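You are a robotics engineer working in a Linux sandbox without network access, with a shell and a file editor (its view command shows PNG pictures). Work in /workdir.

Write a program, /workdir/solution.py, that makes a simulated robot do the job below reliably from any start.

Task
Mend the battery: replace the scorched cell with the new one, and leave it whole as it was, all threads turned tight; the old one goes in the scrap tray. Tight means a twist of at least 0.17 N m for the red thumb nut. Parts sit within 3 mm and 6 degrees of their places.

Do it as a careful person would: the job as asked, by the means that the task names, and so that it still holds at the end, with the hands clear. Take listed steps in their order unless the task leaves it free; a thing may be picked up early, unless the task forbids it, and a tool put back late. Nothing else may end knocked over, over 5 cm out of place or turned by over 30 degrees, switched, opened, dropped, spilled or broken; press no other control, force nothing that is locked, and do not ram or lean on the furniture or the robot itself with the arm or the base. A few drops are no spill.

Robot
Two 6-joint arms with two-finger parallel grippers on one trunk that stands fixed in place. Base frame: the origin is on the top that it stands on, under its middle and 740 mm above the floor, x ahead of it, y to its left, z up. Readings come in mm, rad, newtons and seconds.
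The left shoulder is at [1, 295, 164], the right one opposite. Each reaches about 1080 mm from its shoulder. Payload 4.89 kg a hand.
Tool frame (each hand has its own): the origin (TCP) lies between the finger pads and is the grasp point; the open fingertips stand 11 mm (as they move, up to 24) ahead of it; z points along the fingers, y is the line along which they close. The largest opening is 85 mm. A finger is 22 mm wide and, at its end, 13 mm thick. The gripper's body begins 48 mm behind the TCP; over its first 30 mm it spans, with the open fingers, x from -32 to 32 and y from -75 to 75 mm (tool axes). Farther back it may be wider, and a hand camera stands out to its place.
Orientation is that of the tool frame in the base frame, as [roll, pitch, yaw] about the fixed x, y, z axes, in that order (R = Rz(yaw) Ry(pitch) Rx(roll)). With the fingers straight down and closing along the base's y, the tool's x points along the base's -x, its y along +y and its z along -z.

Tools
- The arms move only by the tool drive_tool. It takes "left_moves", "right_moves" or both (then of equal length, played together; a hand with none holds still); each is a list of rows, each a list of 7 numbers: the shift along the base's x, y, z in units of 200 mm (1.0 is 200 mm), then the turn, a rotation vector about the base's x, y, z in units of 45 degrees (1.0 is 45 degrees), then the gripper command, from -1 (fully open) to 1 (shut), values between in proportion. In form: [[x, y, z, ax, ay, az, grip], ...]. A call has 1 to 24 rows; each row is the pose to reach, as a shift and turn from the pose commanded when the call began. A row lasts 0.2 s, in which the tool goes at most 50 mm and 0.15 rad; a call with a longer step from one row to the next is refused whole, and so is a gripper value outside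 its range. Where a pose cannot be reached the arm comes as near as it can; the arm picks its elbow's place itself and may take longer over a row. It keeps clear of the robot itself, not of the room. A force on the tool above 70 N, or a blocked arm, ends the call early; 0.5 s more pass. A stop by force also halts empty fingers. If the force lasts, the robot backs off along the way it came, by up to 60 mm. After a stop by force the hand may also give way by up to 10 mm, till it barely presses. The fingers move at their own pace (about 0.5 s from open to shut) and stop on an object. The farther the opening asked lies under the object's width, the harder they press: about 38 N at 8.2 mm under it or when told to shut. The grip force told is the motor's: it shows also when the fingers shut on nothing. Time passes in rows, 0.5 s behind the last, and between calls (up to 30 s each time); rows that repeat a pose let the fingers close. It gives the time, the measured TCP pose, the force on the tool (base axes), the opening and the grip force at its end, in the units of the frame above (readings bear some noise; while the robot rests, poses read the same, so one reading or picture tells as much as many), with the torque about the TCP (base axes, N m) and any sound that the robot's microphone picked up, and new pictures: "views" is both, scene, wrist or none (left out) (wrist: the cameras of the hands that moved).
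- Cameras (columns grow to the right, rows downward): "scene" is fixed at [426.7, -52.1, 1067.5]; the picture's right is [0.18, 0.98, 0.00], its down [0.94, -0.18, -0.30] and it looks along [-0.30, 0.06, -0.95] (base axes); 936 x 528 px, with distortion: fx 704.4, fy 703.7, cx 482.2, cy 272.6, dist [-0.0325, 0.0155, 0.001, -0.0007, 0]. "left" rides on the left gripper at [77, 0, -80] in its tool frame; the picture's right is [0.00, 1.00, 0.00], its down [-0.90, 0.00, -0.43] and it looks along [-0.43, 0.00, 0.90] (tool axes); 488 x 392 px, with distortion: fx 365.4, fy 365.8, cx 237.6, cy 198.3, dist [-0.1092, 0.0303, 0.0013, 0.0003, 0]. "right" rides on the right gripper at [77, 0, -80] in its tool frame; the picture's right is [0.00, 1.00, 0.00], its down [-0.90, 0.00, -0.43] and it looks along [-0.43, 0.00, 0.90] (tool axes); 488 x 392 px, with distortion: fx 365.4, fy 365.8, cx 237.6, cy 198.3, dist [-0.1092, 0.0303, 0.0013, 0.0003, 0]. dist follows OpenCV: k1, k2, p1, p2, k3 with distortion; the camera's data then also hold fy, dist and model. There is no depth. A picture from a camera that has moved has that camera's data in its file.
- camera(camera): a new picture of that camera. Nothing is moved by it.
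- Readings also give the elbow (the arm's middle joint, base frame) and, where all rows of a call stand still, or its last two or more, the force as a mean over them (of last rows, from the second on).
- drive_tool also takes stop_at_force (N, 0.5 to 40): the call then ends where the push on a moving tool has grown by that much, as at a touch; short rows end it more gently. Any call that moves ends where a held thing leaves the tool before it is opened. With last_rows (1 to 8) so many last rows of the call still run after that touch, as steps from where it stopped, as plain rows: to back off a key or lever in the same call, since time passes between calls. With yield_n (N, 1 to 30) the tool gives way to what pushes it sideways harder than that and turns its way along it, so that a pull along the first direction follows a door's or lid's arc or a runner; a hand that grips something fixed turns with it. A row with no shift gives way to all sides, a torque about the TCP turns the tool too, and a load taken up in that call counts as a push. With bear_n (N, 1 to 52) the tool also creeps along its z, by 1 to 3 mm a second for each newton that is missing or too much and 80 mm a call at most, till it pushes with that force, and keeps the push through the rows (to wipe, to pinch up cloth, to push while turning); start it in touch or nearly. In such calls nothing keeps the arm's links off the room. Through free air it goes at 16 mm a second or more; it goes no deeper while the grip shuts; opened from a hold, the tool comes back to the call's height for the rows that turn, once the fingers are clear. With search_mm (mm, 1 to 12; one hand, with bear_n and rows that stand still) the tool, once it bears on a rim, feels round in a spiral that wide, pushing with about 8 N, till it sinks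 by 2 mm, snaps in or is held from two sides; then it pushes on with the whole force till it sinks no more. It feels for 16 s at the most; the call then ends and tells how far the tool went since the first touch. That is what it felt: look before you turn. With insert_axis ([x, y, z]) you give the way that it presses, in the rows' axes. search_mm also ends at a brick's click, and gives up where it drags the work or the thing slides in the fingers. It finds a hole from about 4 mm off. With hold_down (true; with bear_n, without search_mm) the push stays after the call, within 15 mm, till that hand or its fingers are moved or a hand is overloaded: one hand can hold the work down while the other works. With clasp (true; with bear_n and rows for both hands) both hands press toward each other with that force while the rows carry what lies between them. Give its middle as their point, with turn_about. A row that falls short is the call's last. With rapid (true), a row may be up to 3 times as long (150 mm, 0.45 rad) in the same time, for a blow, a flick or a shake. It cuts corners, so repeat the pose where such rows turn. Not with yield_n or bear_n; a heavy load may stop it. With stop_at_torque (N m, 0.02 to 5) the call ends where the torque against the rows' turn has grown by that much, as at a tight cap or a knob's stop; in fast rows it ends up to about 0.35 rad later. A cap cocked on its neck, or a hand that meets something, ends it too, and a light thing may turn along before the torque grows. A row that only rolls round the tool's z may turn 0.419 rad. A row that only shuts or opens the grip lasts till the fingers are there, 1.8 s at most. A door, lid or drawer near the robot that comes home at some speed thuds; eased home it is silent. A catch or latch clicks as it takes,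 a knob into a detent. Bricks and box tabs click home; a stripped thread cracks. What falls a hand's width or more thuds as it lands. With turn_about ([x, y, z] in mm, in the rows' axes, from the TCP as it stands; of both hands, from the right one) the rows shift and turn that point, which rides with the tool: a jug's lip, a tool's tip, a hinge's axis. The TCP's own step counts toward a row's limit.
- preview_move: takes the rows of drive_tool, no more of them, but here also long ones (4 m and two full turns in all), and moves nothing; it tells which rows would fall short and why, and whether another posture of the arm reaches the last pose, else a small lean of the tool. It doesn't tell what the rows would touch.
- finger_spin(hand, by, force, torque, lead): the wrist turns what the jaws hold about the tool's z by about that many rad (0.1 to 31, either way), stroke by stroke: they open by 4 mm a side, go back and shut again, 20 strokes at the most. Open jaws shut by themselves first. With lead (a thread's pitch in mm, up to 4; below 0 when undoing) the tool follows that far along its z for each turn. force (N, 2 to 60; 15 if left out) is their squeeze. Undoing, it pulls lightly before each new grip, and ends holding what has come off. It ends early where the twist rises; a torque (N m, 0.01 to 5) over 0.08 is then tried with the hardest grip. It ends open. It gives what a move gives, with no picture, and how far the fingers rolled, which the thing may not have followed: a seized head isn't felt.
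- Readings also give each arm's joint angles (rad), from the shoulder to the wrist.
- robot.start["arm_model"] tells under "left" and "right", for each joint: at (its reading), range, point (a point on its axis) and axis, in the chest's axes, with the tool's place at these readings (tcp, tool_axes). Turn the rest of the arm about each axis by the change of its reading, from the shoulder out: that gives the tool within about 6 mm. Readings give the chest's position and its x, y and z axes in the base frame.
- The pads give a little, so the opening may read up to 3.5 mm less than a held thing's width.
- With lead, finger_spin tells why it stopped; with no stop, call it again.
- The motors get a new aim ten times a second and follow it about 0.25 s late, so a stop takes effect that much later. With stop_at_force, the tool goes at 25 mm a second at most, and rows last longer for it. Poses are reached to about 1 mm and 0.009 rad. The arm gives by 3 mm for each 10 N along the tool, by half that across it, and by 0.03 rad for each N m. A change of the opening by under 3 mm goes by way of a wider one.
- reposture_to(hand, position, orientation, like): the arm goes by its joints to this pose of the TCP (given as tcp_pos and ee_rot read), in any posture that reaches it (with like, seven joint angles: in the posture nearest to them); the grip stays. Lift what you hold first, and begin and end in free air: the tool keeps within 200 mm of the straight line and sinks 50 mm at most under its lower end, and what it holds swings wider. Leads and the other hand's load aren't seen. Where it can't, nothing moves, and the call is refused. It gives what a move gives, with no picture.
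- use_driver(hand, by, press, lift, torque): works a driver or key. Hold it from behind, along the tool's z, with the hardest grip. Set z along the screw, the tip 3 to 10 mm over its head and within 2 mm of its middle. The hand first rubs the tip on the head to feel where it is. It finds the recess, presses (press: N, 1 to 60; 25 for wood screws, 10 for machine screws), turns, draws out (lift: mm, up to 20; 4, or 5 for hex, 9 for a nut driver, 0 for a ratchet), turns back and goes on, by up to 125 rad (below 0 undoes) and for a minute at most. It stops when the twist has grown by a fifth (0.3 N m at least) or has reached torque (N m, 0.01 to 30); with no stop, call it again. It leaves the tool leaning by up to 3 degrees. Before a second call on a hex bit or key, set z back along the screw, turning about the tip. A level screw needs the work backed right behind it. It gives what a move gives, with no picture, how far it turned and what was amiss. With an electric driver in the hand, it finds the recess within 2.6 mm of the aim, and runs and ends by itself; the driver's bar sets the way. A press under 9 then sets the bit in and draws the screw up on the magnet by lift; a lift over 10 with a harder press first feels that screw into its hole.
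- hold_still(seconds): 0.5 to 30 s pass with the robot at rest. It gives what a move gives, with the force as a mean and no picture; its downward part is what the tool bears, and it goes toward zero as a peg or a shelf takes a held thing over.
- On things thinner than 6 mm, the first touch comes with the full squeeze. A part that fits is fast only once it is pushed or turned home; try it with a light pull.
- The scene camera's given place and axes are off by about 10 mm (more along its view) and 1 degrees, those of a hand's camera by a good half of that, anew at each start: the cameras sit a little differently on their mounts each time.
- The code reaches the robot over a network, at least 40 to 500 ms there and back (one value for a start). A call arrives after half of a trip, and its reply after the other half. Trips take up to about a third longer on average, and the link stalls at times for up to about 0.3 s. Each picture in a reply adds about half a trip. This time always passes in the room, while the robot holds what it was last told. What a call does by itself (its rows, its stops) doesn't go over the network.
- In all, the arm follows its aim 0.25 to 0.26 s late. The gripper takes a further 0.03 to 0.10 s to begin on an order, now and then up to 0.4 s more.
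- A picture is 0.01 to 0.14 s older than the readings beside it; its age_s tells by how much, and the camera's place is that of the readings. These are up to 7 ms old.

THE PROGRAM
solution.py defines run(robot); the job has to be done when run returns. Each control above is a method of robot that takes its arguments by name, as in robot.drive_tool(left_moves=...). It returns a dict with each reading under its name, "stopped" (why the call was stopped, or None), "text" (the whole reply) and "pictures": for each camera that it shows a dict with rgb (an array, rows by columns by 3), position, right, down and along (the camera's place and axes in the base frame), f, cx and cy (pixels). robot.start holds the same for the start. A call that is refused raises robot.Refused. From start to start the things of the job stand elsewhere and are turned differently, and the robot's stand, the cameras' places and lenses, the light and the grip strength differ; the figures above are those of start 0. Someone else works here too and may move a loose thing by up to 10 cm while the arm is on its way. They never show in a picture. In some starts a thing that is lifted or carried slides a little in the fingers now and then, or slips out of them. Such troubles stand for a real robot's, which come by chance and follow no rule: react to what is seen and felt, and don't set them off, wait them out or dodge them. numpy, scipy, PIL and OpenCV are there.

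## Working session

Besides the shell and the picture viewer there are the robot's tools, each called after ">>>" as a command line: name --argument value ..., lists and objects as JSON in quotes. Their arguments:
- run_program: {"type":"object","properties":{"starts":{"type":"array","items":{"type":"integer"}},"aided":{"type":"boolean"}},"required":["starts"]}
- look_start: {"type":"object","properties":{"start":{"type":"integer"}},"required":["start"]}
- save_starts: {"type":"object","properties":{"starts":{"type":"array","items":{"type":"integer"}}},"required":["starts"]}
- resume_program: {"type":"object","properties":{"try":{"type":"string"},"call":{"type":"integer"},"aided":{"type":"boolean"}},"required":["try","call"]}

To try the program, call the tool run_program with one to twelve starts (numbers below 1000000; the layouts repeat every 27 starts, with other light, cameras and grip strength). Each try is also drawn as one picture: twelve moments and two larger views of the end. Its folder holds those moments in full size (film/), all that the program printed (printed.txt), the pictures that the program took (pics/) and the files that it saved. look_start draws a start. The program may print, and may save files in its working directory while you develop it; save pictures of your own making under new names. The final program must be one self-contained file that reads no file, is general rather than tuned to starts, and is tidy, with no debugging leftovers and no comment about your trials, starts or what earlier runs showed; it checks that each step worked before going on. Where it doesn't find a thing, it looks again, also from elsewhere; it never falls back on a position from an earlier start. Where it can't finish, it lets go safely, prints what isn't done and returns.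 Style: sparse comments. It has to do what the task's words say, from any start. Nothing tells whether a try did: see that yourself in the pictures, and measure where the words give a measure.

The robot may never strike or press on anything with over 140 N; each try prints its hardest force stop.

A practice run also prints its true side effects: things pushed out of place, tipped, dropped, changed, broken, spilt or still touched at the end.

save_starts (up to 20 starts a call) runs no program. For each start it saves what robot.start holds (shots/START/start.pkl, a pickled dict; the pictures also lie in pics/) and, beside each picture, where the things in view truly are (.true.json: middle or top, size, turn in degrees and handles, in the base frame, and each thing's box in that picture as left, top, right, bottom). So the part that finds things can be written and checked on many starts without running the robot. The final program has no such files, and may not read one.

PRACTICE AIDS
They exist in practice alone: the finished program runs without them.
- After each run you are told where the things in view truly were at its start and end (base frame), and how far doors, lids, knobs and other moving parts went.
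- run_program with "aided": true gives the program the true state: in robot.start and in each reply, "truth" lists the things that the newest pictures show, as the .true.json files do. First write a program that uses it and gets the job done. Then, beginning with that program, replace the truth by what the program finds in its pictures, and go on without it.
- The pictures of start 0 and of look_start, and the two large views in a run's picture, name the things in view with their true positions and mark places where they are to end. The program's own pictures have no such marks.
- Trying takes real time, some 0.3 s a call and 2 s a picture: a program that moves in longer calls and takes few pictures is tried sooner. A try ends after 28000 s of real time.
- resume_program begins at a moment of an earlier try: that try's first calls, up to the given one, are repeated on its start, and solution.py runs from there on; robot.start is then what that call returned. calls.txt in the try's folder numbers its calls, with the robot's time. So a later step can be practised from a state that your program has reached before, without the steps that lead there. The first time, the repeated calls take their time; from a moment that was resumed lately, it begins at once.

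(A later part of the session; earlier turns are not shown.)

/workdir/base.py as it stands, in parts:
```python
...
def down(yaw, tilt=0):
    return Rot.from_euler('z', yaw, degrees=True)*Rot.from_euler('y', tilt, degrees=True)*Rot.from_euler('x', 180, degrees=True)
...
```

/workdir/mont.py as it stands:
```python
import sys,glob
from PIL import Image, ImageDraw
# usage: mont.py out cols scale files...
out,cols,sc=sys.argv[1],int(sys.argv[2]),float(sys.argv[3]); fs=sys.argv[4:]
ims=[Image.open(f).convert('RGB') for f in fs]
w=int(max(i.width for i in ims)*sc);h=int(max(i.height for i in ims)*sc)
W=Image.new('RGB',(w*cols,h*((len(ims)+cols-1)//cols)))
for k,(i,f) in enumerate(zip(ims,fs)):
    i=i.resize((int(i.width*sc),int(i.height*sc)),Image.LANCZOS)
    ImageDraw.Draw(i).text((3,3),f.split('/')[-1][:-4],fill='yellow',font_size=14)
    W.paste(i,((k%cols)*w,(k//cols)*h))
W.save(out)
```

```bash
cd /workdir; d=$(ls -d runs/* | tail -1); grep -E 'stopped|still|gap 1|gap 2' $d/printed.txt | cut -c1-150; python3 mont.py v/a.png 3 1.25 $(ls $d/pics/*right.png | tail -9)
```

```text
go [ 130.7 -119.2  115.8] r t 163.2 [ 130.3 -119.6  116.4] yaw -128.4 z [ 0.001 -0.001] F [0.9, 0.2, 1.2] T [0.0, 0.04, 0.0] gap 24.2 22.2 | 
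go [ 130. -120.  140.] r t 165.0 [ 129.1 -119.8  141.2] yaw -128.4 z [ 0.002 -0.007] F [-0.9, -1.2, -6.0] T [-0.15, -0.08, 0.02] gap 24.2 22.5 | 
go [ 260. -160.  140.] r t 166.9 [ 259.9 -159.1  140.7] yaw -90.4 z [0.006 0.001] F [0.0, 0.0, -6.2] T [-0.11, -0.07, -0.01] gap 24.2 22.0 | 
go [ 260. -160.   32.] r t 168.0 [ 264.5 -158.2  106.5] yaw -90.4 z [-0.006  0.012] F [1.5, -1.3, 1.2] T [-0.1, 0.11, -0.01] gap 24.2 21.7 | stopped i
go [ 262.2 -159.1   63.2] r t 171.5 [ 266.1 -157.9  105.5] yaw -90.5 z [-0.028  0.007] F [2.0, -0.3, 0.8] T [-0.05, 0.18, -0.03] gap 23.8 21.5 | stopp
go [ 263.  -159.    62.8] r t 175.0 [ 267.1 -157.9  104.7] yaw -90.6 z [-0.043  0.012] F [1.8, -0.3, 2.0] T [-0.17, 0.2, 0.02] gap 23.8 21.3 | stopped
go [ 263.6 -159.    62.4] r t 178.5 [ 267.4 -157.7  104.6] yaw -90.7 z [-0.048  0.015] F [1.4, 0.0, 2.1] T [-0.17, 0.12, 0.03] gap 23.8 21.6 | stopped
go [ 263.7 -158.8   62.3] r t 182.0 [ 267.6 -157.8  104.6] yaw -90.7 z [-0.047  0.02 ] F [1.4, -0.3, 1.5] T [-0.18, 0.15, 0.03] gap 23.8 21.3 | stoppe
go [ 263.8 -158.9   62.3] r t 185.4 [ 268.1 -157.4  104.6] yaw -90.8 z [-0.048  0.013] F [1.3, -1.2, 2.6] T [-0.17, 0.08, 0.02] gap 23.8 21.6 | stoppe
go [ 264.  -158.7   62.3] r t 189.0 [ 268.2 -157.2  104.6] yaw -90.8 z [-0.048  0.012] F [0.5, -0.6, 1.6] T [-0.17, 0.08, 0.03] gap 23.8 21.2 | stoppe
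go [ 264.1 -158.6   62.3] r t 192.5 [ 268.5 -157.4  104.5] yaw -90.8 z [-0.047  0.019] F [2.5, -0.7, 1.1] T [-0.15, 0.07, 0.02] gap 23.8 21.4 | stoppe
go [ 264.2 -158.7   62.2] r t 196.0 [ 268.3 -157.8  104.6] yaw -90.9 z [-0.046  0.02 ] F [2.4, -1.1, 1.6] T [-0.13, 0.02, 0.07] gap 23.8 20.8 | stoppe
go [ 264.2 -158.9   62.3] r t 199.4 [ 268.5 -157.8  104.5] yaw -90.9 z [-0.045  0.021] F [1.4, -1.8, 2.0] T [-0.18, 0.05, 0.0] gap 23.8 20.8 | stopped
go [ 264.2 -158.9   62.2] r t 202.8 [ 268.7 -157.7  104.5] yaw -90.9 z [-0.045  0.021] F [0.4, -0.5, 3.0] T [-0.11, 0.1, -0.03] gap 23.8 20.7 | stoppe
go [ 264.4 -158.8   62.2] r t 206.2 [ 268.4 -157.9  104.5] yaw -90.8 z [-0.048  0.02 ] F [1.9, 0.7, 6.2] T [-0.07, 0.1, 0.0] gap 23.8 21.3 | stopped i
go [ 264.2 -159.    62.2] r t 209.3 [ 268.4 -158.6  104.3] yaw -90.8 z [-0.047  0.02 ] F [3.5, -0.7, 8.0] T [-0.07, 0.08, -0.01] gap 23.8 21.2 | stopp
go [ 264.2 -159.3   62.2] r t 212.5 [ 268.  -159.1  104.4] yaw -90.8 z [-0.048  0.02 ] F [2.8, -1.5, 7.9] T [-0.19, 0.09, -0.01] gap 23.8 21.5 | stopp
go [ 264.  -159.6   62.2] r t 215.7 [ 267.4 -159.5  104.5] yaw -90.9 z [-0.05   0.015] F [2.9, -1.6, 7.7] T [-0.17, 0.04, 0.03] gap 23.8 21.8 | stoppe
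go [ 263.7 -159.8   62.2] r t 218.7 [ 267.1 -159.1  104.6] yaw -90.9 z [-0.053  0.004] F [3.7, -0.8, 8.2] T [-0.06, 0.08, 0.05] gap 23.8 21.5 | stoppe
go [ 263.6 -159.6   62.3] r t 221.8 [ 266.5 -159.5  104.6] yaw -90.8 z [-0.054  0.005] F [3.4, -1.0, 8.3] T [-0.06, -0.03, 0.05] gap 23.8 21.4 | stopp
go [ 263.2 -159.8   62.3] r t 224.9 [ 266.1 -159.7  104.6] yaw -90.9 z [-0.053  0.001] F [3.4, -0.1, 8.5] T [-0.03, 0.11, 0.05] gap 23.8 20.9 | stoppe
go [ 263.  -159.8   62.3] r t 228.0 [ 265.7 -160.2  104.7] yaw -90.8 z [-0.054  0.004] F [2.9, -0.5, 7.9] T [-0.04, 0.04, 0.11] gap 23.8 21.4 | stoppe
go [ 262.8 -160.1   62.4] r t 231.1 [ 265.3 -160.5  104.7] yaw -90.9 z [-0.055  0.005] F [2.9, -0.5, 8.1] T [-0.1, 0.05, -0.01] gap 23.8 20.8 | stoppe
go [ 262.6 -160.2   62.4] r t 234.2 [ 264.7 -160.5  104.7] yaw -90.9 z [-0.056  0.003] F [3.2, -0.7, 9.1] T [-0.12, 0.07, 0.05] gap 23.8 20.7 | stoppe
go [ 262.4 -160.2   62.4] r t 237.4 [ 264.2 -160.6  104.7] yaw -90.9 z [-0.056  0.003] F [3.6, 0.4, 8.4] T [-0.09, 0.02, 0.05] gap 23.8 21.7 | stopped
go [ 262.1 -160.3   62.4] r t 240.4 [ 263.5 -160.6  104.7] yaw -90.8 z [-0.058 -0.001] F [1.3, -0.1, 8.6] T [-0.05, 0.1, 0.04] gap 23.8 21.4 | stopped
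go [ 261.8 -160.3   62.4] r t 243.5 [ 263.1 -160.9  104.7] yaw -90.7 z [-0.058  0.003] F [0.9, -0.3, 8.6] T [-0.09, 0.06, 0.04] gap 23.8 20.9 | stoppe
go [ 261.6 -160.4   62.4] r t 246.6 [ 262.4 -161.3  104.5] yaw -90.7 z [-0.06   0.003] F [1.5, 0.4, 7.9] T [-0.18, 0.01, 0.03] gap 23.8 21.5 | stopped
go [ 261.2 -160.6   62.2] r t 249.6 [ 262.  -161.5  104.5] yaw -90.7 z [-0.058  0.003] F [2.4, -0.2, 8.2] T [-0.17, 0.04, 0.05] gap 23.8 21.3 | stoppe
go [ 261.  -160.8   62.2] r t 252.7 [ 261.8 -161.5  105. ] yaw -90.7 z [-0.058 -0.   ] F [2.5, 0.5, 7.2] T [-0.01, 0.07, 0.02] gap 23.8 21.2 | stopped
go [ 260.9 -160.8   62.5] r t 255.8 [ 261.3 -161.9  104.8] yaw -90.6 z [-0.06   0.001] F [1.2, 0.1, 7.0] T [-0.1, 0.02, 0.06] gap 23.8 21.1 | stopped 
go [ 260.6 -161.    62.4] r t 258.7 [ 260.7 -162.1  104.8] yaw -90.5 z [-0.062  0.001] F [0.1, -0.7, 6.6] T [-0.16, -0.08, -0.04] gap 23.8 21.1 | stop
go [ 260.4 -161.    62.4] r t 261.7 [ 260.7 -162.2  104.8] yaw -90.3 z [-0.06   0.001] F [1.3, -0.9, 8.5] T [-0.16, 0.06, 0.06] gap 23.8 20.9 | stoppe
go [ 260.4 -161.1   62.4] r t 264.6 [ 260.4 -162.2  104.8] yaw -90.3 z [-0.06  -0.001] F [2.6, 1.2, 7.1] T [0.04, 0.08, -0.03] gap 23.8 21.5 | stopped
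go [ 260.2 -161.1   62.4] r t 267.5 [ 259.9 -162.3  104.9] yaw -90.1 z [-0.061 -0.002] F [1.9, 1.1, 8.5] T [-0.01, 0.1, 0.0] gap 23.8 20.9 | stopped i
go [ 260.  -161.2   62.4] r t 270.6 [ 259.7 -162.2  104.9] yaw -90.0 z [-0.061  0.   ] F [1.4, 1.8, 7.7] T [0.03, 0.0, 0.05] gap 23.8 21.4 | stopped i
go [ 259.8 -161.1   62.4] r t 273.5 [ 258.9 -162.6  104.8] yaw -89.8 z [-0.061 -0.001] F [1.3, 0.6, 8.5] T [-0.01, 0.08, 0.02] gap 23.8 20.6 | stopped
go [ 259.4 -161.3   62.4] r t 276.5 [ 258.7 -162.8  104.8] yaw -89.7 z [-0.061  0.003] F [0.8, -0.9, 8.2] T [-0.17, 0.1, 0.01] gap 23.8 21.2 | stopped
go [ 259.4 -161.4   62.4] r t 279.5 [ 258.4 -162.6  104.8] yaw -89.6 z [-0.063 -0.002] F [1.9, 0.5, 6.4] T [0.03, 0.02, 0.05] gap 23.8 21.7 | stopped 
go [ 259.2 -161.3   62.4] r t 282.4 [ 258.2 -162.6  104.8] yaw -89.6 z [-0.063 -0.002] F [2.5, 1.2, 6.8] T [0.04, -0.02, 0.03] gap 23.8 21.1 | stopped
go [ 259.1 -161.3   62.4] r t 285.4 [ 258.1 -162.8  104.8] yaw -89.5 z [-0.063 -0.001] F [3.4, 1.1, 7.2] T [-0.02, -0.03, 0.06] gap 23.8 21.3 | stoppe
go [ 259.  -161.4   62.4] r t 288.4 [ 258.4 -162.7  104.8] yaw -89.5 z [-0.063 -0.001] F [3.0, 0.3, 6.7] T [-0.01, -0.05, 0.02] gap 23.8 21.3 | stoppe
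go [ 259.2 -161.4   62.4] r t 291.4 [ 258.1 -163.   104.8] yaw -89.5 z [-0.063 -0.001] F [1.7, 0.6, 8.1] T [-0.03, -0.03, 0.0] gap 23.8 21.3 | stopped
go [ 259.  -161.5   62.4] r t 294.4 [ 257.9 -163.2  104.8] yaw -89.5 z [-0.063 -0.003] F [1.4, 0.9, 7.4] T [0.02, 0.02, -0.01] gap 23.8 20.6 | stopped
go [ 259.  -161.6   62.4] r t 297.3 [ 257.9 -163.3  104.8] yaw -89.5 z [-0.062 -0.003] F [2.3, 0.5, 8.4] T [-0.04, 0.08, 0.02] gap 23.8 21.9 | stopped
go [ 259.  -161.6   62.4] r t 300.3 [ 257.8 -163.1  104.8] yaw -89.5 z [-0.062 -0.001] F [2.4, 1.3, 8.3] T [0.01, 0.05, -0.01] gap 23.8 21.2 | stopped
go [ 258.9 -161.6   62.4] r t 303.2 [ 257.7 -163.1  104.8] yaw -89.5 z [-0.063 -0.003] F [3.1, 1.6, 6.6] T [0.04, 0.0, 0.04] gap 23.8 20.9 | stopped i
go [ 258.8 -161.6   62.4] r t 306.2 [ 257.9 -163.2  104.8] yaw -89.5 z [-0.061 -0.001] F [2.6, 0.4, 7.2] T [-0.03, 0.05, 0.03] gap 23.8 20.7 | stopped
go [ 259.  -161.6   62.4] r t 309.2 [ 257.7 -163.4  104.8] yaw -89.6 z [-0.061 -0.   ] F [2.3, 0.7, 6.8] T [0.0, 0.07, 0.01] gap 23.8 21.3 | stopped i
go [ 258.8 -161.7   62.4] r t 312.2 [ 257.6 -163.5  104.8] yaw -89.6 z [-0.063 -0.002] F [2.4, 1.2, 6.4] T [0.01, -0.02, -0.04] gap 23.8 21.4 | stoppe
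go [ 258.8 -161.8   62.4] r t 315.2 [ 257.5 -163.7  104.8] yaw -89.6 z [-0.063 -0.002] F [1.7, -0.6, 8.4] T [-0.04, 0.06, 0.0] gap 23.8 21.6 | stopped
go [ 258.8 -161.8   62.4] r t 318.2 [ 257.5 -163.7  104.8] yaw -89.6 z [-0.063 -0.002] F [1.8, -0.3, 7.5] T [-0.01, 0.04, -0.01] gap 23.8 21.6 | stopp
go [ 258.8 -161.8   62.4] r t 321.1 [ 257.3 -163.9  104.9] yaw -89.6 z [-0.063 -0.002] F [2.5, 0.6, 6.7] T [0.01, -0.03, -0.01] gap 23.8 20.9 | stoppe
go [ 258.6 -162.    62.4] r t 324.1 [ 257.2 -164.1  104.9] yaw -89.6 z [-0.063 -0.002] F [0.9, 0.6, 7.4] T [0.01, 0.01, 0.01] gap 23.8 21.3 | stopped 
go [ 258.6 -162.    62.4] r t 327.1 [ 257.1 -164.3  104.9] yaw -89.6 z [-0.063 -0.002] F [1.5, 1.4, 7.2] T [0.01, -0.04, 0.02] gap 23.8 20.8 | stopped
go [ 258.6 -162.2   62.4] r t 330.0 [ 257.3 -164.1  104.9] yaw -89.6 z [-0.063 -0.002] F [2.1, 1.2, 7.5] T [0.04, 0.02, -0.04] gap 23.8 21.1 | stopped
go [ 258.6 -162.    62.4] r t 333.0 [ 257.1 -164.3  104.9] yaw -89.5 z [-0.063 -0.003] F [1.9, 1.2, 7.1] T [-0.02, 0.02, 0.01] gap 23.8 21.0 | stopped
go [ 258.6 -162.2   62.4] r t 335.9 [ 257.3 -164.1  104.9] yaw -89.5 z [-0.063 -0.003] F [2.9, 0.7, 6.4] T [0.01, 0.01, 0.04] gap 23.8 20.8 | stopped 
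go [ 258.6 -162.    62.4] r t 338.9 [ 257.3 -164.   104.9] yaw -89.4 z [-0.063 -0.003] F [2.2, 0.5, 8.1] T [0.01, 0.0, 0.0] gap 23.8 21.1 | stopped in
go [ 258.6 -162.    62.4] r t 341.8 [ 257.4 -163.9  104.9] yaw -89.4 z [-0.063 -0.001] F [4.4, 0.8, 6.2] T [0.03, -0.03, -0.02] gap 23.8 21.7 | stoppe
go [ 258.7 -162.    62.4] r t 344.7 [ 257.3 -164.   104.9] yaw -89.4 z [-0.063 -0.001] F [3.1, 0.8, 7.2] T [0.02, -0.01, 0.03] gap 23.8 21.2 | stopped
go [ 258.6 -162.    62.4] r t 347.6 [ 257.3 -163.9  104.9] yaw -89.5 z [-0.063 -0.003] F [3.3, 0.6, 6.5] T [0.02, 0.02, 0.01] gap 23.8 21.2 | stopped 
go [ 258.6 -162.    62.4] r t 350.6 [ 257.  -164.1  104.9] yaw -89.5 z [-0.063 -0.003] F [2.2, 0.6, 7.3] T [0.02, 0.05, 0.04] gap 23.8 21.2 | stopped 
go [ 258.5 -162.    62.4] r t 353.5 [ 257.  -164.1  104.9] yaw -89.5 z [-0.063 -0.001] F [3.5, 0.8, 7.3] T [0.01, -0.02, -0.02] gap 23.8 21.0 | stoppe
go [ 258.5 -162.    62.4] r t 356.4 [ 256.8 -164.2  104.9] yaw -89.5 z [-0.063 -0.003] F [3.1, 0.9, 7.4] T [0.03, 0.06, -0.02] gap 23.8 21.0 | stopped
go [ 258.4 -162.1   62.4] r t 359.4 [ 256.8 -164.4  104.9] yaw -89.5 z [-0.063 -0.003] F [3.0, 1.5, 7.0] T [-0.02, 0.01, 0.02] gap 23.8 21.2 | stopped
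go [ 258.4 -162.2   62.4] r t 362.3 [ 256.8 -164.3  104.9] yaw -89.5 z [-0.063 -0.003] F [2.9, 0.0, 6.8] T [0.02, 0.03, -0.01] gap 23.8 20.9 | stopped
go [ 258.4 -162.2   62.4] r t 365.3 [ 256.8 -164.2  104.9] yaw -89.5 z [-0.063 -0.003] F [2.8, 0.9, 7.3] T [0.02, 0.01, 0.04] gap 23.8 21.2 | stopped 
go [ 258.4 -162.1   62.4] r t 368.2 [ 256.8 -164.1  104.9] yaw -89.5 z [-0.063 -0.001] F [2.2, 1.2, 7.9] T [0.03, -0.02, 0.0] gap 23.8 20.5 | stopped 
go [ 258.4 -162.    62.4] r t 371.1 [ 256.9 -164.1  104.9] yaw -89.5 z [-0.063 -0.001] F [3.6, 0.4, 6.9] T [-0.02, -0.03, 0.02] gap 23.8 21.0 | stoppe
go [ 258.4 -162.    62.4] r t 374.0 [ 257.  -164.1  104.9] yaw -89.5 z [-0.063 -0.001] F [3.2, 1.5, 6.9] T [0.06, -0.04, 0.0] gap 23.8 20.9 | stopped 
go [ 258.5 -162.    62.4] r t 377.0 [ 257.1 -164.1  104.9] yaw -89.5 z [-0.063 -0.001] F [2.3, 0.5, 6.9] T [-0.01, -0.04, 0.05] gap 23.8 21.4 | stoppe
go [ 258.6 -162.    62.4] r t 379.9 [ 256.9 -164.3  104.9] yaw -89.5 z [-0.063 -0.003] F [1.9, -0.4, 7.8] T [-0.03, -0.04, 0.0] gap 23.8 20.9 | stoppe
go [ 258.4 -162.2   62.4] r t 382.9 [ 256.9 -164.3  104.9] yaw -89.4 z [-0.063 -0.003] F [2.5, 0.3, 8.2] T [0.04, -0.01, 0.01] gap 23.8 21.2 | stopped
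go [ 258.4 -162.2   62.4] r t 385.8 [ 256.9 -164.2  104.9] yaw -89.4 z [-0.063 -0.003] F [2.9, 0.5, 7.1] T [0.04, 0.01, -0.01] gap 23.8 20.9 | stopped
go [ 258.4 -162.1   62.4] r t 388.7 [ 256.9 -164.2  104.9] yaw -89.4 z [-0.061 -0.002] F [2.6, 0.1, 7.1] T [0.01, -0.01, -0.01] gap 23.8 21.5 | stoppe
go [ 258.4 -162.1   62.4] r t 391.7 [ 256.8 -164.2  104.9] yaw -89.5 z [-0.061 -0.002] F [3.7, 0.9, 7.0] T [0.0, 0.04, 0.0] gap 23.8 20.9 | stopped in
go [ 258.4 -162.1   62.4] r t 394.6 [ 256.5 -164.2  105. ] yaw -89.5 z [-0.063 -0.003] F [2.1, -0.1, 7.6] T [-0.03, 0.03, -0.01] gap 23.8 21.4 | stopp
go [ 258.2 -162.1   62.5] r t 397.6 [ 256.8 -163.9  105. ] yaw -89.4 z [-0.063 -0.003] F [3.2, 0.1, 6.7] T [0.03, 0.05, 0.01] gap 23.8 21.1 | stopped 
go [ 258.4 -162.    62.5] r t 400.6 [ 256.8 -164.   105. ] yaw -89.4 z [-0.063 -0.001] F [2.6, 0.5, 6.7] T [0.05, -0.03, -0.03] gap 23.8 21.0 | stoppe
go [ 258.4 -162.    62.5] r t 403.6 [ 256.8 -163.9  105. ] yaw -89.4 z [-0.063 -0.003] F [2.9, 0.8, 7.1] T [0.04, 0.02, 0.04] gap 23.8 20.8 | stopped 
go [ 258.4 -162.    62.5] r t 406.5 [ 256.7 -163.8  105. ] yaw -89.4 z [-0.063 -0.003] F [2.2, 2.1, 8.1] T [0.02, 0.0, 0.05] gap 23.8 21.6 | stopped i
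go [ 258.4 -161.9   62.5] r t 409.4 [ 256.4 -163.9  105. ] yaw -89.5 z [-0.063 -0.003] F [2.2, 0.3, 6.3] T [0.01, -0.01, 0.03] gap 23.8 21.1 | stopped
go [ 258.2 -162.    62.5] r t 412.3 [ 256.4 -163.9  105. ] yaw -89.5 z [-0.063 -0.003] F [3.9, 0.7, 6.7] T [0.03, 0.0, 0.01] gap 23.8 20.8 | stopped i
go [ 258.2 -162.    62.5] r t 415.3 [ 256.4 -163.9  105. ] yaw -89.5 z [-0.063 -0.003] F [2.5, -0.2, 7.7] T [0.03, 0.04, 0.02] gap 23.8 21.2 | stopped
go [ 258.2 -162.    62.5] r t 418.2 [ 256.2 -164.1  105. ] yaw -89.5 z [-0.063 -0.003] F [2.3, 0.2, 8.0] T [-0.04, 0.01, 0.0] gap 23.8 20.9 | stopped 
go [ 258.1 -162.    62.5] r t 421.2 [ 256.1 -164.2  105. ] yaw -89.5 z [-0.063 -0.003] F [2.8, 0.0, 6.2] T [0.01, 0.08, 0.02] gap 23.8 20.5 | stopped 
go [ 258.  -162.1   62.5] r t 424.1 [ 256.3 -164.   105. ] yaw -89.4 z [-0.063 -0.003] F [3.0, 0.2, 7.7] T [0.03, 0.02, 0.0] gap 23.8 20.9 | stopped i
go [ 258.2 -162.    62.5] r t 427.1 [ 256.2 -164.   105. ] yaw -89.4 z [-0.063 -0.001] F [3.6, 1.6, 7.6] T [0.02, 0.05, 0.01] gap 23.8 20.7 | stopped 
go [ 258.1 -162.    62.5] r t 430.1 [ 256.4 -164.1  105. ] yaw -89.5 z [-0.063 -0.003] F [2.5, 0.8, 7.4] T [0.02, -0.03, 0.01] gap 23.8 21.4 | stopped
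go [ 258.2 -162.    62.5] r t 433.0 [ 256.3 -164.   105. ] yaw -89.5 z [-0.063 -0.003] F [2.4, 0.4, 7.4] T [0.05, 0.0, -0.01] gap 23.8 21.5 | stopped 
go [ 258.2 -162.    62.5] r t 435.9 [ 256.3 -163.9  105. ] yaw -89.5 z [-0.063 -0.001] F [2.6, 0.6, 6.8] T [0.02, -0.03, 0.01] gap 23.8 20.4 | stopped
go [ 258.2 -162.    62.5] r t 438.9 [ 256.4 -164.   105. ] yaw -89.5 z [-0.063 -0.001] F [3.9, 0.7, 6.3] T [0.01, -0.08, -0.02] gap 23.8 20.9 | stoppe
go [ 258.2 -162.    62.5] r t 441.8 [ 256.4 -164.   105. ] yaw -89.5 z [-0.063 -0.001] F [2.9, 1.1, 7.3] T [0.02, 0.0, -0.01] gap 23.8 20.6 | stopped 
go [ 258.2 -162.    62.5] r t 444.8 [ 256.5 -164.   105. ] yaw -89.5 z [-0.063 -0.001] F [1.9, 1.0, 6.8] T [-0.05, -0.05, 0.02] gap 23.8 20.5 | stoppe
go [ 258.2 -162.    62.5] r t 447.7 [ 256.3 -164.1  105. ] yaw -89.5 z [-0.063 -0.003] F [1.9, -0.8, 7.5] T [-0.01, 0.0, 0.0] gap 23.8 21.5 | stopped 
go [ 258.2 -162.    62.5] r t 450.7 [ 256.5 -164.1  105. ] yaw -89.5 z [-0.063 -0.003] F [1.6, 0.2, 7.9] T [-0.01, -0.01, 0.02] gap 23.8 21.3 | stoppe
go [ 258.2 -162.    62.5] r t 453.7 [ 256.3 -164.2  105. ] yaw -89.5 z [-0.063 -0.001] F [4.7, 1.0, 6.5] T [-0.1, 0.01, -0.02] gap 23.8 21.1 | stopped
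go [ 258.2 -162.1   62.5] r t 456.7 [ 256.2 -164.1  105. ] yaw -89.4 z [-0.063 -0.005] F [1.9, 0.7, 7.8] T [-0.01, -0.01, 0.02] gap 23.8 21.0 | stoppe
go [ 258.1 -162.    62.5] r t 459.6 [ 256.2 -164.1  105. ] yaw -89.4 z [-0.063 -0.003] F [2.3, 1.2, 6.6] T [0.05, -0.02, 0.05] gap 23.8 20.9 | stopped
< truncated lines 102-1648 >
...2.2] yaw -87.5 z [-0.001 -0.007] F [-0.8, 0.1, 10.3] T [0.11, -0.04, 0.14] gap 18.2 0.1 | stopp
go [ 262.4 -101.8   61.1] r t 5163.1 [ 264.8 -103.5  102.2] yaw -87.5 z [-0.003 -0.007] F [-0.3, 0.6, 10.6] T [0.14, -0.04, 0.07] gap 18.2 0.0 | stopp
go [ 262.4 -101.8   61.1] r t 5166.1 [ 264.9 -103.4  102.2] yaw -87.6 z [-0.003 -0.005] F [0.5, 1.6, 10.9] T [0.12, -0.06, 0.11] gap 18.2 0.0 | stoppe
go [ 262.4 -101.7   61.1] r t 5169.1 [ 265.  -103.3  102.2] yaw -87.6 z [-0.001 -0.005] F [-0.6, 0.3, 10.9] T [0.15, -0.05, 0.12] gap 18.2 0.1 | stopp
go [ 262.5 -101.6   61.1] r t 5172.1 [ 265.2 -103.4  102.2] yaw -87.6 z [-0.005 -0.005] F [0.6, 0.4, 10.5] T [0.1, -0.14, 0.07] gap 18.2 0.0 | stopped
go [ 262.6 -101.7   61.1] r t 5175.2 [ 265.2 -103.5  102.2] yaw -87.6 z [-0.001 -0.003] F [-0.4, 0.5, 10.9] T [0.11, -0.06, 0.11] gap 18.2 0.1 | stopp
go [ 262.6 -101.8   61.1] r t 5178.1 [ 265.3 -103.6  102.2] yaw -87.6 z [-0.001 -0.005] F [0.4, 0.4, 9.5] T [0.1, -0.1, 0.08] gap 18.2 0.0 | stopped i
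go [ 262.6 -101.8   61.1] r t 5181.1 [ 265.1 -103.6  102.2] yaw -87.6 z [-0.001 -0.007] F [0.4, -0.7, 10.2] T [0.12, 0.0, 0.09] gap 18.2 0.1 | stopped
go [ 262.6 -101.8   61.1] r t 5184.1 [ 264.8 -103.7  102.2] yaw -87.7 z [ 0.001 -0.007] F [0.9, 0.3, 10.3] T [0.12, 0.01, 0.14] gap 18.2 0.6 | stopped
go [ 262.4 -101.8   61.1] r t 5187.1 [ 265.1 -103.5  102.2] yaw -87.7 z [-0.003 -0.007] F [0.6, 0.7, 10.9] T [0.12, -0.07, 0.06] gap 18.2 0.1 | stoppe
go [ 262.6 -101.8   61.1] r t 5190.1 [ 265.1 -103.6  102.2] yaw -87.7 z [-0.001 -0.005] F [-0.4, 0.6, 11.3] T [0.13, -0.01, 0.09] gap 18.2 0.0 | stopp
go [ 262.6 -101.8   61.1] r t 5193.0 [ 265.1 -103.6  102.2] yaw -87.7 z [-0.003 -0.007] F [0.7, 0.6, 9.8] T [0.14, -0.06, 0.11] gap 18.2 0.6 | stopped
go [ 262.6 -101.8   61.1] r t 5195.9 [ 264.8 -103.8  102.2] yaw -87.7 z [-0.001 -0.005] F [-0.7, -0.7, 11.3] T [0.12, -0.02, 0.09] gap 18.2 0.1 | stop
go [ 262.4 -101.9   61.1] r t 5198.9 [ 264.8 -103.7  102.2] yaw -87.6 z [-0.003 -0.005] F [0.0, -0.6, 10.3] T [0.09, -0.05, 0.12] gap 18.2 1.0 | stopp
go [ 262.4 -101.8   61.1] r t 5201.9 [ 264.5 -103.8  102.2] yaw -87.6 z [-0.    -0.007] F [0.4, -0.2, 10.9] T [0.15, -0.01, 0.09] gap 18.5 0.1 | stopp
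go [ 262.2 -101.9   61.1] r t 5205.0 [ 264.4 -103.8  102.2] yaw -87.6 z [-0.001 -0.007] F [-0.8, 0.2, 10.1] T [0.13, -0.05, 0.11] gap 18.5 0.2 | stopp
go [ 262.2 -101.9   61.1] r t 5208.0 [ 264.  -103.7  102.3] yaw -87.6 z [-0.003 -0.007] F [-1.4, -0.3, 10.6] T [0.12, -0.11, 0.07] gap 17.8 0.4 | stop
go [ 262.  -101.8   61.2] r t 5211.0 [ 264.2 -103.7  102.3] yaw -87.6 z [-0.003 -0.007] F [-0.7, 0.2, 9.7] T [0.14, -0.08, 0.1] gap 17.8 0.0 | stopped
go [ 262.1 -101.8   61.2] r t 5214.0 [ 264.2 -103.7  102.3] yaw -87.5 z [-0.003 -0.005] F [-0.3, 0.9, 9.7] T [0.2, -0.09, 0.06] gap 17.8 0.0 | stopped
go [ 262.1 -101.8   61.2] r t 5217.0 [ 264.4 -103.5  102.3] yaw -87.6 z [-0.003 -0.007] F [0.3, 0.3, 9.4] T [0.19, -0.08, 0.09] gap 17.8 0.1 | stopped
go [ 262.2 -101.8   61.2] r t 5220.0 [ 264.5 -103.5  102.3] yaw -87.6 z [-0.003 -0.005] F [0.1, 0.3, 10.4] T [0.16, -0.11, 0.12] gap 17.8 0.1 | stoppe
go [ 262.2 -101.8   61.2] r t 5223.0 [ 264.1 -103.6  102.3] yaw -87.5 z [-0.    -0.003] F [1.0, 0.0, 10.7] T [0.14, -0.02, 0.12] gap 17.8 0.3 | stoppe
go [ 262.  -101.8   61.2] r t 5225.9 [ 264.1 -103.7  102.3] yaw -87.5 z [-0.    -0.005] F [0.3, 0.4, 11.6] T [0.13, -0.02, 0.07] gap 18.6 0.7 | stoppe
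go [ 262.  -101.8   61.2] r t 5228.9 [ 264.  -103.6  102.3] yaw -87.5 z [-0.001 -0.007] F [-0.3, -0.5, 9.6] T [0.12, -0.08, 0.1] gap 17.9 0.0 | stoppe
go [ 262.  -101.8   61.2] r t 5231.9 [ 263.9 -103.7  102.3] yaw -87.5 z [-0.001 -0.005] F [0.1, 0.0, 11.0] T [0.12, -0.07, 0.16] gap 17.9 0.4 | stoppe
go [ 262.  -101.8   61.2] r t 5234.8 [ 263.9 -103.7  102.3] yaw -87.5 z [-0.003 -0.005] F [-0.2, -0.1, 10.9] T [0.16, -0.04, 0.12] gap 17.9 0.1 | stop
go [ 262.  -101.8   61.2] r t 5237.7 [ 263.8 -103.7  102.3] yaw -87.5 z [-0.001 -0.005] F [0.0, 0.7, 11.3] T [0.16, -0.04, 0.11] gap 17.9 1.2 | stoppe
go [ 261.9 -101.8   61.2] r t 5240.7 [ 263.9 -103.6  102.3] yaw -87.5 z [-0.001 -0.005] F [0.1, -0.5, 9.9] T [0.14, -0.09, 0.1] gap 17.9 0.0 | stopped
go [ 262.  -101.8   61.2] r t 5243.6 [ 263.8 -103.6  102.3] yaw -87.5 z [-0.001 -0.005] F [0.3, 0.9, 11.4] T [0.17, -0.06, 0.11] gap 18.6 0.2 | stoppe
go [ 261.9 -101.8   61.2] r t 5246.5 [ 264.  -103.5  102.3] yaw -87.5 z [-0.001 -0.005] F [0.8, 1.1, 11.0] T [0.15, -0.04, 0.1] gap 18.1 0.1 | stopped
go [ 262.  -101.8   61.2] r t 5249.6 [ 264.1 -103.6  102.3] yaw -87.5 z [-0.001 -0.005] F [0.5, -0.7, 10.6] T [0.1, -0.01, 0.1] gap 18.1 0.0 | stopped
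go [ 262.  -101.8   61.2] r t 5252.5 [ 264.  -103.5  102.3] yaw -87.5 z [-0.003 -0.005] F [-0.8, 1.0, 11.0] T [0.16, -0.05, 0.12] gap 18.1 0.2 | stopp
go [ 262.  -101.8   61.2] r t 5255.4 [ 263.7 -103.6  102.3] yaw -87.4 z [-0.001 -0.003] F [-0.8, 0.0, 11.0] T [0.11, -0.03, 0.12] gap 18.1 0.4 | stopp
go [ 261.8 -101.8   61.2] r t 5258.4 [ 263.9 -103.5  102.3] yaw -87.4 z [-0.003 -0.003] F [0.7, 0.4, 11.4] T [0.14, -0.05, 0.1] gap 18.1 0.0 | stopped
go [ 262.  -101.8   61.2] r t 5261.3 [ 264.1 -103.4  102.3] yaw -87.4 z [-0.003 -0.007] F [-0.4, 0.2, 10.0] T [0.13, -0.1, 0.08] gap 18.1 0.1 | stoppe
go [ 262.  -101.7   61.2] r t 5264.2 [ 264.1 -103.5  102.3] yaw -87.4 z [-0.001 -0.005] F [0.8, 0.1, 9.8] T [0.13, -0.02, 0.1] gap 18.1 0.1 | stopped 
go [ 262.  -101.8   61.2] r t 5267.2 [ 264.  -103.5  102.3] yaw -87.4 z [-0.001 -0.004] F [0.6, 0.0, 10.9] T [0.13, 0.0, 0.07] gap 18.1 0.0 | stopped 
go [ 262.  -101.8   61.2] r t 5270.2 [ 264.3 -103.4  102.3] yaw -87.5 z [-0.003 -0.005] F [0.4, 0.6, 11.8] T [0.14, -0.09, 0.13] gap 18.1 0.1 | stoppe
go [ 262.2 -101.7   61.2] r t 5273.2 [ 264.5 -103.3  102.3] yaw -87.5 z [-0.001 -0.005] F [0.5, 0.7, 9.9] T [0.11, -0.1, 0.12] gap 18.1 0.0 | stopped 
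go [ 262.2 -101.6   61.2] r t 5276.2 [ 264.6 -103.3  102.3] yaw -87.4 z [-0.001 -0.005] F [0.6, -0.3, 10.7] T [0.12, -0.08, 0.11] gap 18.1 0.0 | stopp
go [ 262.3 -101.6   61.2] r t 5279.1 [ 264.7 -103.2  102.3] yaw -87.4 z [-0.001 -0.005] F [0.0, 0.0, 11.4] T [0.12, -0.01, 0.12] gap 18.1 0.9 | stoppe
go [ 262.4 -101.6   61.2] r t 5282.2 [ 264.2 -103.3  102.3] yaw -87.5 z [-0.    -0.005] F [0.4, 0.4, 11.1] T [0.11, 0.0, 0.1] gap 18.1 0.1 | stopped i
go [ 262.1 -101.6   61.2] r t 5285.1 [ 264.4 -103.2  102.3] yaw -87.4 z [-0.003 -0.007] F [1.1, 0.9, 9.9] T [0.14, -0.13, 0.06] gap 18.1 0.1 | stopped
go [ 262.2 -101.6   61.2] r t 5288.0 [ 264.5 -103.1  102.3] yaw -87.5 z [-0.003 -0.005] F [-1.0, 0.4, 10.8] T [0.13, -0.1, 0.12] gap 18.1 0.6 | stoppe
go [ 262.2 -101.6   61.2] r t 5290.9 [ 264.5 -103.   102.3] yaw -87.5 z [-0.003 -0.007] F [-0.9, 0.6, 10.2] T [0.1, -0.08, 0.13] gap 18.1 0.2 | stoppe
go [ 262.2 -101.5   61.2] r t 5293.9 [ 264.8 -102.9  102.3] yaw -87.5 z [-0.001 -0.005] F [0.6, -0.4, 11.3] T [0.12, -0.07, 0.09] gap 18.1 0.0 | stopp
go [ 262.4 -101.4   61.2] r t 5296.9 [ 265.  -102.9  102.3] yaw -87.5 z [-0.001 -0.003] F [-0.2, 0.5, 11.4] T [0.15, -0.1, 0.09] gap 18.1 0.0 | stoppe
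go [ 262.5 -101.4   61.2] r t 5300.0 [ 265.  -103.   102.3] yaw -87.5 z [-0.001 -0.003] F [0.8, 0.9, 10.2] T [0.1, -0.08, 0.15] gap 18.1 0.1 | stopped
go [ 262.5 -101.5   61.2] r t 5302.9 [ 265.1 -103.   102.3] yaw -87.5 z [-0.003 -0.003] F [-0.2, 1.4, 10.5] T [0.08, -0.05, 0.12] gap 18.1 0.1 | stopp
go [ 262.6 -101.5   61.2] r t 5305.9 [ 265.4 -102.9  102.4] yaw -87.5 z [-0.001 -0.005] F [0.2, 0.8, 9.3] T [0.11, -0.05, 0.09] gap 18.1 0.2 | stopped
go [ 262.7 -101.4   61.2] r t 5308.8 [ 265.3 -102.9  102.4] yaw -87.5 z [-0.001 -0.007] F [-0.3, -0.5, 10.8] T [0.12, 0.0, 0.13] gap 18.1 0.5 | stoppe
go [ 262.6 -101.4   61.2] r t 5311.9 [ 264.9 -103.1  102.4] yaw -87.4 z [ 0.001 -0.005] F [2.0, 0.6, 10.8] T [0.08, 0.0, 0.1] gap 18.0 0.2 | stopped i
go [ 262.4 -101.6   61.2] r t 5314.9 [ 264.9 -103.2  102.4] yaw -87.4 z [-0.001 -0.003] F [0.2, -1.5, 11.4] T [0.09, -0.05, 0.1] gap 18.0 0.0 | stoppe
go [ 262.4 -101.6   61.2] r t 5317.8 [ 265.  -103.3  102.4] yaw -87.4 z [-0.003 -0.005] F [-0.6, -0.1, 10.2] T [0.11, -0.09, 0.08] gap 18.2 1.2 | stop
go [ 262.5 -101.6   61.2] r t 5320.9 [ 264.9 -103.2  102.4] yaw -87.4 z [-0.001 -0.007] F [0.4, 1.0, 10.7] T [0.12, -0.04, 0.12] gap 18.2 0.5 | stoppe
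go [ 262.4 -101.6   61.2] r t 5323.9 [ 264.8 -103.6  102.2] yaw -87.4 z [-0.001 -0.007] F [1.3, -0.3, 9.3] T [0.12, -0.05, 0.14] gap 18.0 0.4 | stoppe
go [ 262.4 -101.8   61.1] r t 5326.9 [ 264.9 -103.5  102.2] yaw -87.4 z [-0.003 -0.007] F [-0.2, 1.2, 9.8] T [0.11, -0.09, 0.09] gap 18.0 0.2 | stoppe
go [ 262.4 -101.8   61.1] r t 5329.9 [ 265.  -103.4  102.2] yaw -87.5 z [-0.003 -0.007] F [0.6, 0.6, 10.4] T [0.12, -0.08, 0.08] gap 18.0 0.2 | stoppe
go [ 262.5 -101.7   61.1] r t 5332.9 [ 264.9 -103.3  102.2] yaw -87.5 z [-0.001 -0.007] F [1.1, -0.3, 11.2] T [0.14, -0.02, 0.14] gap 18.0 0.2 | stopp
go [ 262.4 -101.6   61.1] r t 5336.0 [ 264.9 -103.4  102.2] yaw -87.5 z [-0.001 -0.005] F [0.0, 1.4, 10.1] T [0.11, -0.05, 0.11] gap 18.0 0.1 | stoppe
go [ 262.4 -101.7   61.1] r t 5338.9 [ 264.7 -103.5  102.2] yaw -87.6 z [-0.003 -0.005] F [-0.3, -0.7, 11.1] T [0.11, -0.1, 0.08] gap 18.0 0.2 | stopp
go [ 262.4 -101.8   61.1] r t 5341.9 [ 264.8 -103.4  102.2] yaw -87.5 z [-0.001 -0.007] F [0.7, -0.2, 10.7] T [0.15, -0.11, 0.04] gap 18.0 0.0 | stopp
go [ 262.4 -101.7   61.1] r t 5345.0 [ 264.4 -103.6  102.2] yaw -87.5 z [ 0.001 -0.003] F [-0.1, 0.8, 10.1] T [0.08, 0.0, 0.11] gap 18.0 0.0 | stopped
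go [ 262.2 -101.8   61.1] r t 5348.0 [ 264.4 -103.6  102.2] yaw -87.5 z [-0.001 -0.003] F [-0.8, 0.5, 11.2] T [0.12, -0.05, 0.17] gap 18.0 0.1 | stopp
go [ 262.2 -101.8   61.1] r t 5350.9 [ 264.4 -103.5  102.2] yaw -87.5 z [-0.001 -0.007] F [0.5, 0.4, 9.6] T [0.11, -0.08, 0.13] gap 18.0 0.6 | stopped
go [ 262.2 -101.8   61.1] r t 5354.0 [ 264.4 -103.6  102.2] yaw -87.5 z [-0.003 -0.005] F [0.3, -0.5, 11.6] T [0.13, -0.04, 0.08] gap 18.0 0.4 | stopp
go [ 262.2 -101.8   61.1] r t 5357.0 [ 264.6 -103.4  102.2] yaw -87.5 z [-0.003 -0.007] F [-0.9, 0.7, 9.8] T [0.17, -0.06, 0.09] gap 18.0 0.0 | stoppe
go [ 262.3 -101.7   61.1] r t 5359.9 [ 264.5 -103.6  102.2] yaw -87.4 z [ 0.001 -0.005] F [0.1, -0.8, 10.3] T [0.07, -0.04, 0.06] gap 18.0 0.5 | stopp
go [ 262.2 -101.8   61.1] r t 5362.8 [ 264.6 -103.5  102.2] yaw -87.4 z [-0.003 -0.007] F [0.0, -0.6, 10.0] T [0.12, -0.13, 0.13] gap 18.0 0.3 | stopp
go [ 262.3 -101.8   61.1] r t 5365.8 [ 264.5 -103.5  102.2] yaw -87.4 z [-0.003 -0.007] F [-0.2, 0.7, 10.9] T [0.14, -0.08, 0.12] gap 18.0 0.3 | stopp
go [ 262.2 -101.8   61.1] r t 5368.8 [ 264.4 -103.6  102.2] yaw -87.4 z [-0.001 -0.005] F [0.5, 0.4, 11.4] T [0.12, -0.03, 0.12] gap 18.0 0.1 | stoppe
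go [ 262.2 -101.8   61.1] r t 5371.8 [ 264.3 -103.7  102.2] yaw -87.4 z [-0.001 -0.004] F [0.2, 0.6, 10.1] T [0.12, -0.06, 0.1] gap 18.0 0.0 | stopped
go [ 262.2 -101.8   61.1] r t 5374.7 [ 264.5 -103.6  102.2] yaw -87.4 z [-0.003 -0.005] F [0.3, 0.0, 10.4] T [0.15, -0.05, 0.15] gap 18.0 0.0 | stoppe
go [ 262.2 -101.8   61.1] r t 5377.7 [ 264.7 -103.5  102.2] yaw -87.4 z [-0.003 -0.007] F [-0.4, 0.3, 10.7] T [0.12, -0.1, 0.09] gap 18.0 0.6 | stoppe
go [ 262.4 -101.8   61.1] r t 5380.6 [ 264.6 -103.5  102.2] yaw -87.4 z [ 0.001 -0.004] F [-0.1, 1.1, 10.5] T [0.13, -0.01, 0.13] gap 18.3 0.9 | stopp
go [ 262.3 -101.8   61.1] r t 5383.7 [ 264.5 -103.6  102.2] yaw -87.5 z [-0.001 -0.004] F [1.4, 1.2, 10.4] T [0.12, -0.04, 0.1] gap 17.8 0.1 | stopped
go [ 262.2 -101.8   61.1] r t 5386.6 [ 264.7 -103.4  102.2] yaw -87.5 z [-0.003 -0.005] F [0.4, 0.8, 10.2] T [0.11, -0.08, 0.11] gap 17.8 0.1 | stoppe
go [ 262.4 -101.7   61.1] r t 5389.5 [ 264.8 -103.5  102.2] yaw -87.4 z [-0.001 -0.005] F [0.9, -0.5, 9.7] T [0.09, -0.09, 0.1] gap 17.8 0.1 | stopped
go [ 262.4 -101.8   61.1] r t 5392.6 [ 264.6 -103.7  102.2] yaw -87.4 z [-0.001 -0.004] F [-0.3, 0.5, 10.3] T [0.1, -0.07, 0.11] gap 17.8 0.1 | stoppe
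go [ 262.3 -101.8   61.1] r t 5395.6 [ 264.6 -103.7  102.2] yaw -87.5 z [-0.003 -0.005] F [-0.4, -0.3, 10.2] T [0.13, -0.09, 0.1] gap 17.8 0.1 | stopp
go [ 262.3 -101.8   61.1] r t 5398.6 [ 264.7 -103.6  102.2] yaw -87.5 z [-0.001 -0.007] F [0.0, -0.1, 9.9] T [0.14, -0.09, 0.06] gap 17.8 0.2 | stoppe
go [ 262.4 -101.8   61.1] r t 5401.6 [ 264.7 -103.8  102.2] yaw -87.5 z [-0.003 -0.003] F [-0.4, 0.3, 11.2] T [0.08, -0.08, 0.09] gap 17.8 0.0 | stopp
go [ 262.4 -101.9   61.1] r t 5404.6 [ 265.  -103.7  102.2] yaw -87.4 z [-0.003 -0.005] F [-0.1, 1.5, 10.5] T [0.13, -0.1, 0.06] gap 17.8 0.0 | stoppe
go [ 262.5 -101.8   61.1] r t 5407.6 [ 265.2 -103.6  102.2] yaw -87.5 z [-0.003 -0.007] F [-0.5, 0.8, 10.6] T [0.14, -0.08, 0.14] gap 17.8 0.0 | stopp
go [ 262.6 -101.8   61.1] r t 5410.6 [ 265.3 -103.5  102.2] yaw -87.5 z [-0.003 -0.007] F [0.2, 0.5, 11.3] T [0.15, -0.07, 0.12] gap 17.8 0.1 | stoppe
go [ 262.6 -101.8   61.1] r t 5413.5 [ 265.3 -103.6  102.2] yaw -87.5 z [-0.001 -0.005] F [-0.6, -0.1, 11.3] T [0.16, -0.08, 0.1] gap 17.8 0.1 | stopp
go [ 262.6 -101.8   61.1] r t 5416.5 [ 265.  -103.7  102.2] yaw -87.4 z [-0.    -0.005] F [0.1, 0.4, 10.6] T [0.16, 0.05, 0.12] gap 17.8 0.5 | stopped
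go [ 262.5 -101.8   61.1] r t 5419.5 [ 265.  -103.7  102.2] yaw -87.4 z [-0.001 -0.005] F [0.0, 1.3, 10.4] T [0.12, -0.05, 0.1] gap 17.8 0.0 | stopped
go [ 262.5 -101.8   61.1] r t 5422.5 [ 265.  -103.7  102.2] yaw -87.4 z [-0.001 -0.005] F [-0.1, 0.3, 10.3] T [0.13, -0.02, 0.12] gap 17.8 0.4 | stopp
go [ 262.5 -101.8   61.1] r t 5425.4 [ 264.9 -104.   102.2] yaw -87.4 z [-0.    -0.003] F [0.8, -0.1, 10.6] T [0.11, -0.06, 0.11] gap 17.8 0.6 | stopp
go [ 262.4 -102.    61.1] r t 5428.4 [ 265.  -103.8  102.2] yaw -87.4 z [-0.001 -0.007] F [-0.4, 0.2, 10.1] T [0.14, -0.06, 0.1] gap 17.8 0.1 | stoppe
go [ 262.5 -101.9   61.1] r t 5431.3 [ 265.1 -103.8  102.2] yaw -87.4 z [-0.002 -0.007] F [-0.1, 0.3, 10.4] T [0.12, -0.06, 0.11] gap 17.8 0.0 | stopp
go [ 262.6 -101.9   61.1] r t 5434.3 [ 264.7 -103.9  102.3] yaw -87.4 z [ 0.001 -0.007] F [0.1, 0.4, 10.3] T [0.12, 0.03, 0.11] gap 17.8 0.9 | stopped
go [ 262.4 -102.    61.2] r t 5437.2 [ 264.8 -103.8  102.2] yaw -87.4 z [-0.002 -0.007] F [0.6, 0.9, 11.0] T [0.14, -0.05, 0.11] gap 18.2 0.0 | stoppe
go [ 262.4 -101.9   61.1] r t 5440.2 [ 264.7 -103.8  102.2] yaw -87.4 z [-0.002 -0.007] F [-1.8, 0.1, 10.1] T [0.13, -0.04, 0.11] gap 18.2 1.1 | stopp
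go [ 262.4 -101.9   61.1] r t 5443.1 [ 264.6 -103.7  102.2] yaw -87.4 z [-0.002 -0.007] F [-0.8, -0.2, 10.7] T [0.16, -0.08, 0.13] gap 18.3 0.1 | stop
go [ 262.3 -101.8   61.1] r t 5446.1 [ 264.9 -103.7  102.2] yaw -87.4 z [-0.003 -0.005] F [-0.4, 0.7, 10.8] T [0.11, -0.14, 0.08] gap 17.7 0.1 | stopp
go [ 262.4 -101.8   61.1] r t 5449.1 [ 265.  -103.8  102.2] yaw -87.4 z [-0.003 -0.005] F [0.4, 0.2, 9.5] T [0.13, -0.08, 0.09] gap 17.7 0.2 | stopped
    extra=[x[:110] for x in extra if not x.startswith('stopped in')]; print(tag,h[0],'t',l['time_s'],p,'yaw %.1f'%np.degrees(np.arctan2(m[1,0],m[0,0])
```

View /workdir/v/a.png

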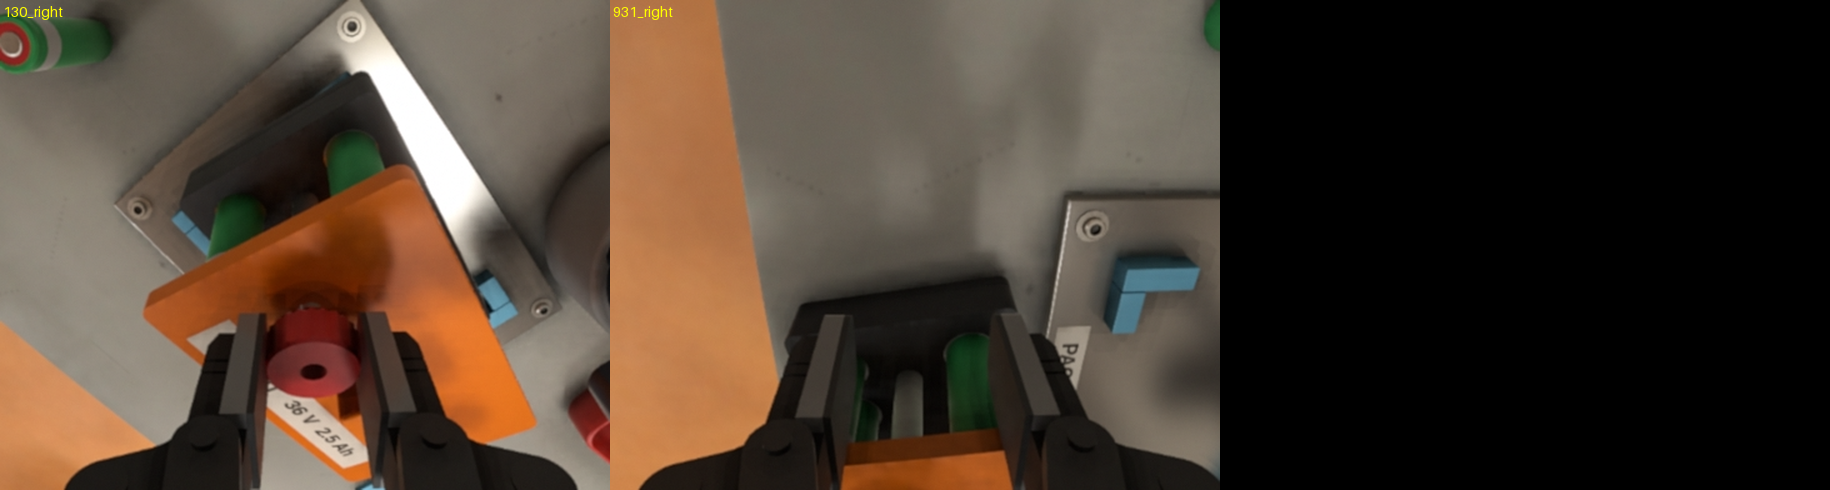

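```bash
cd /workdir; sed -n '1p;99p;$p' runs/006_start0/calls.txt; wc -l runs/006_start0/calls.txt
```

```text
1 2.0 s drive_tool
99 161.0 s drive_tool
128 209.8 s drive_tool
128 runs/006_start0/calls.txt
```

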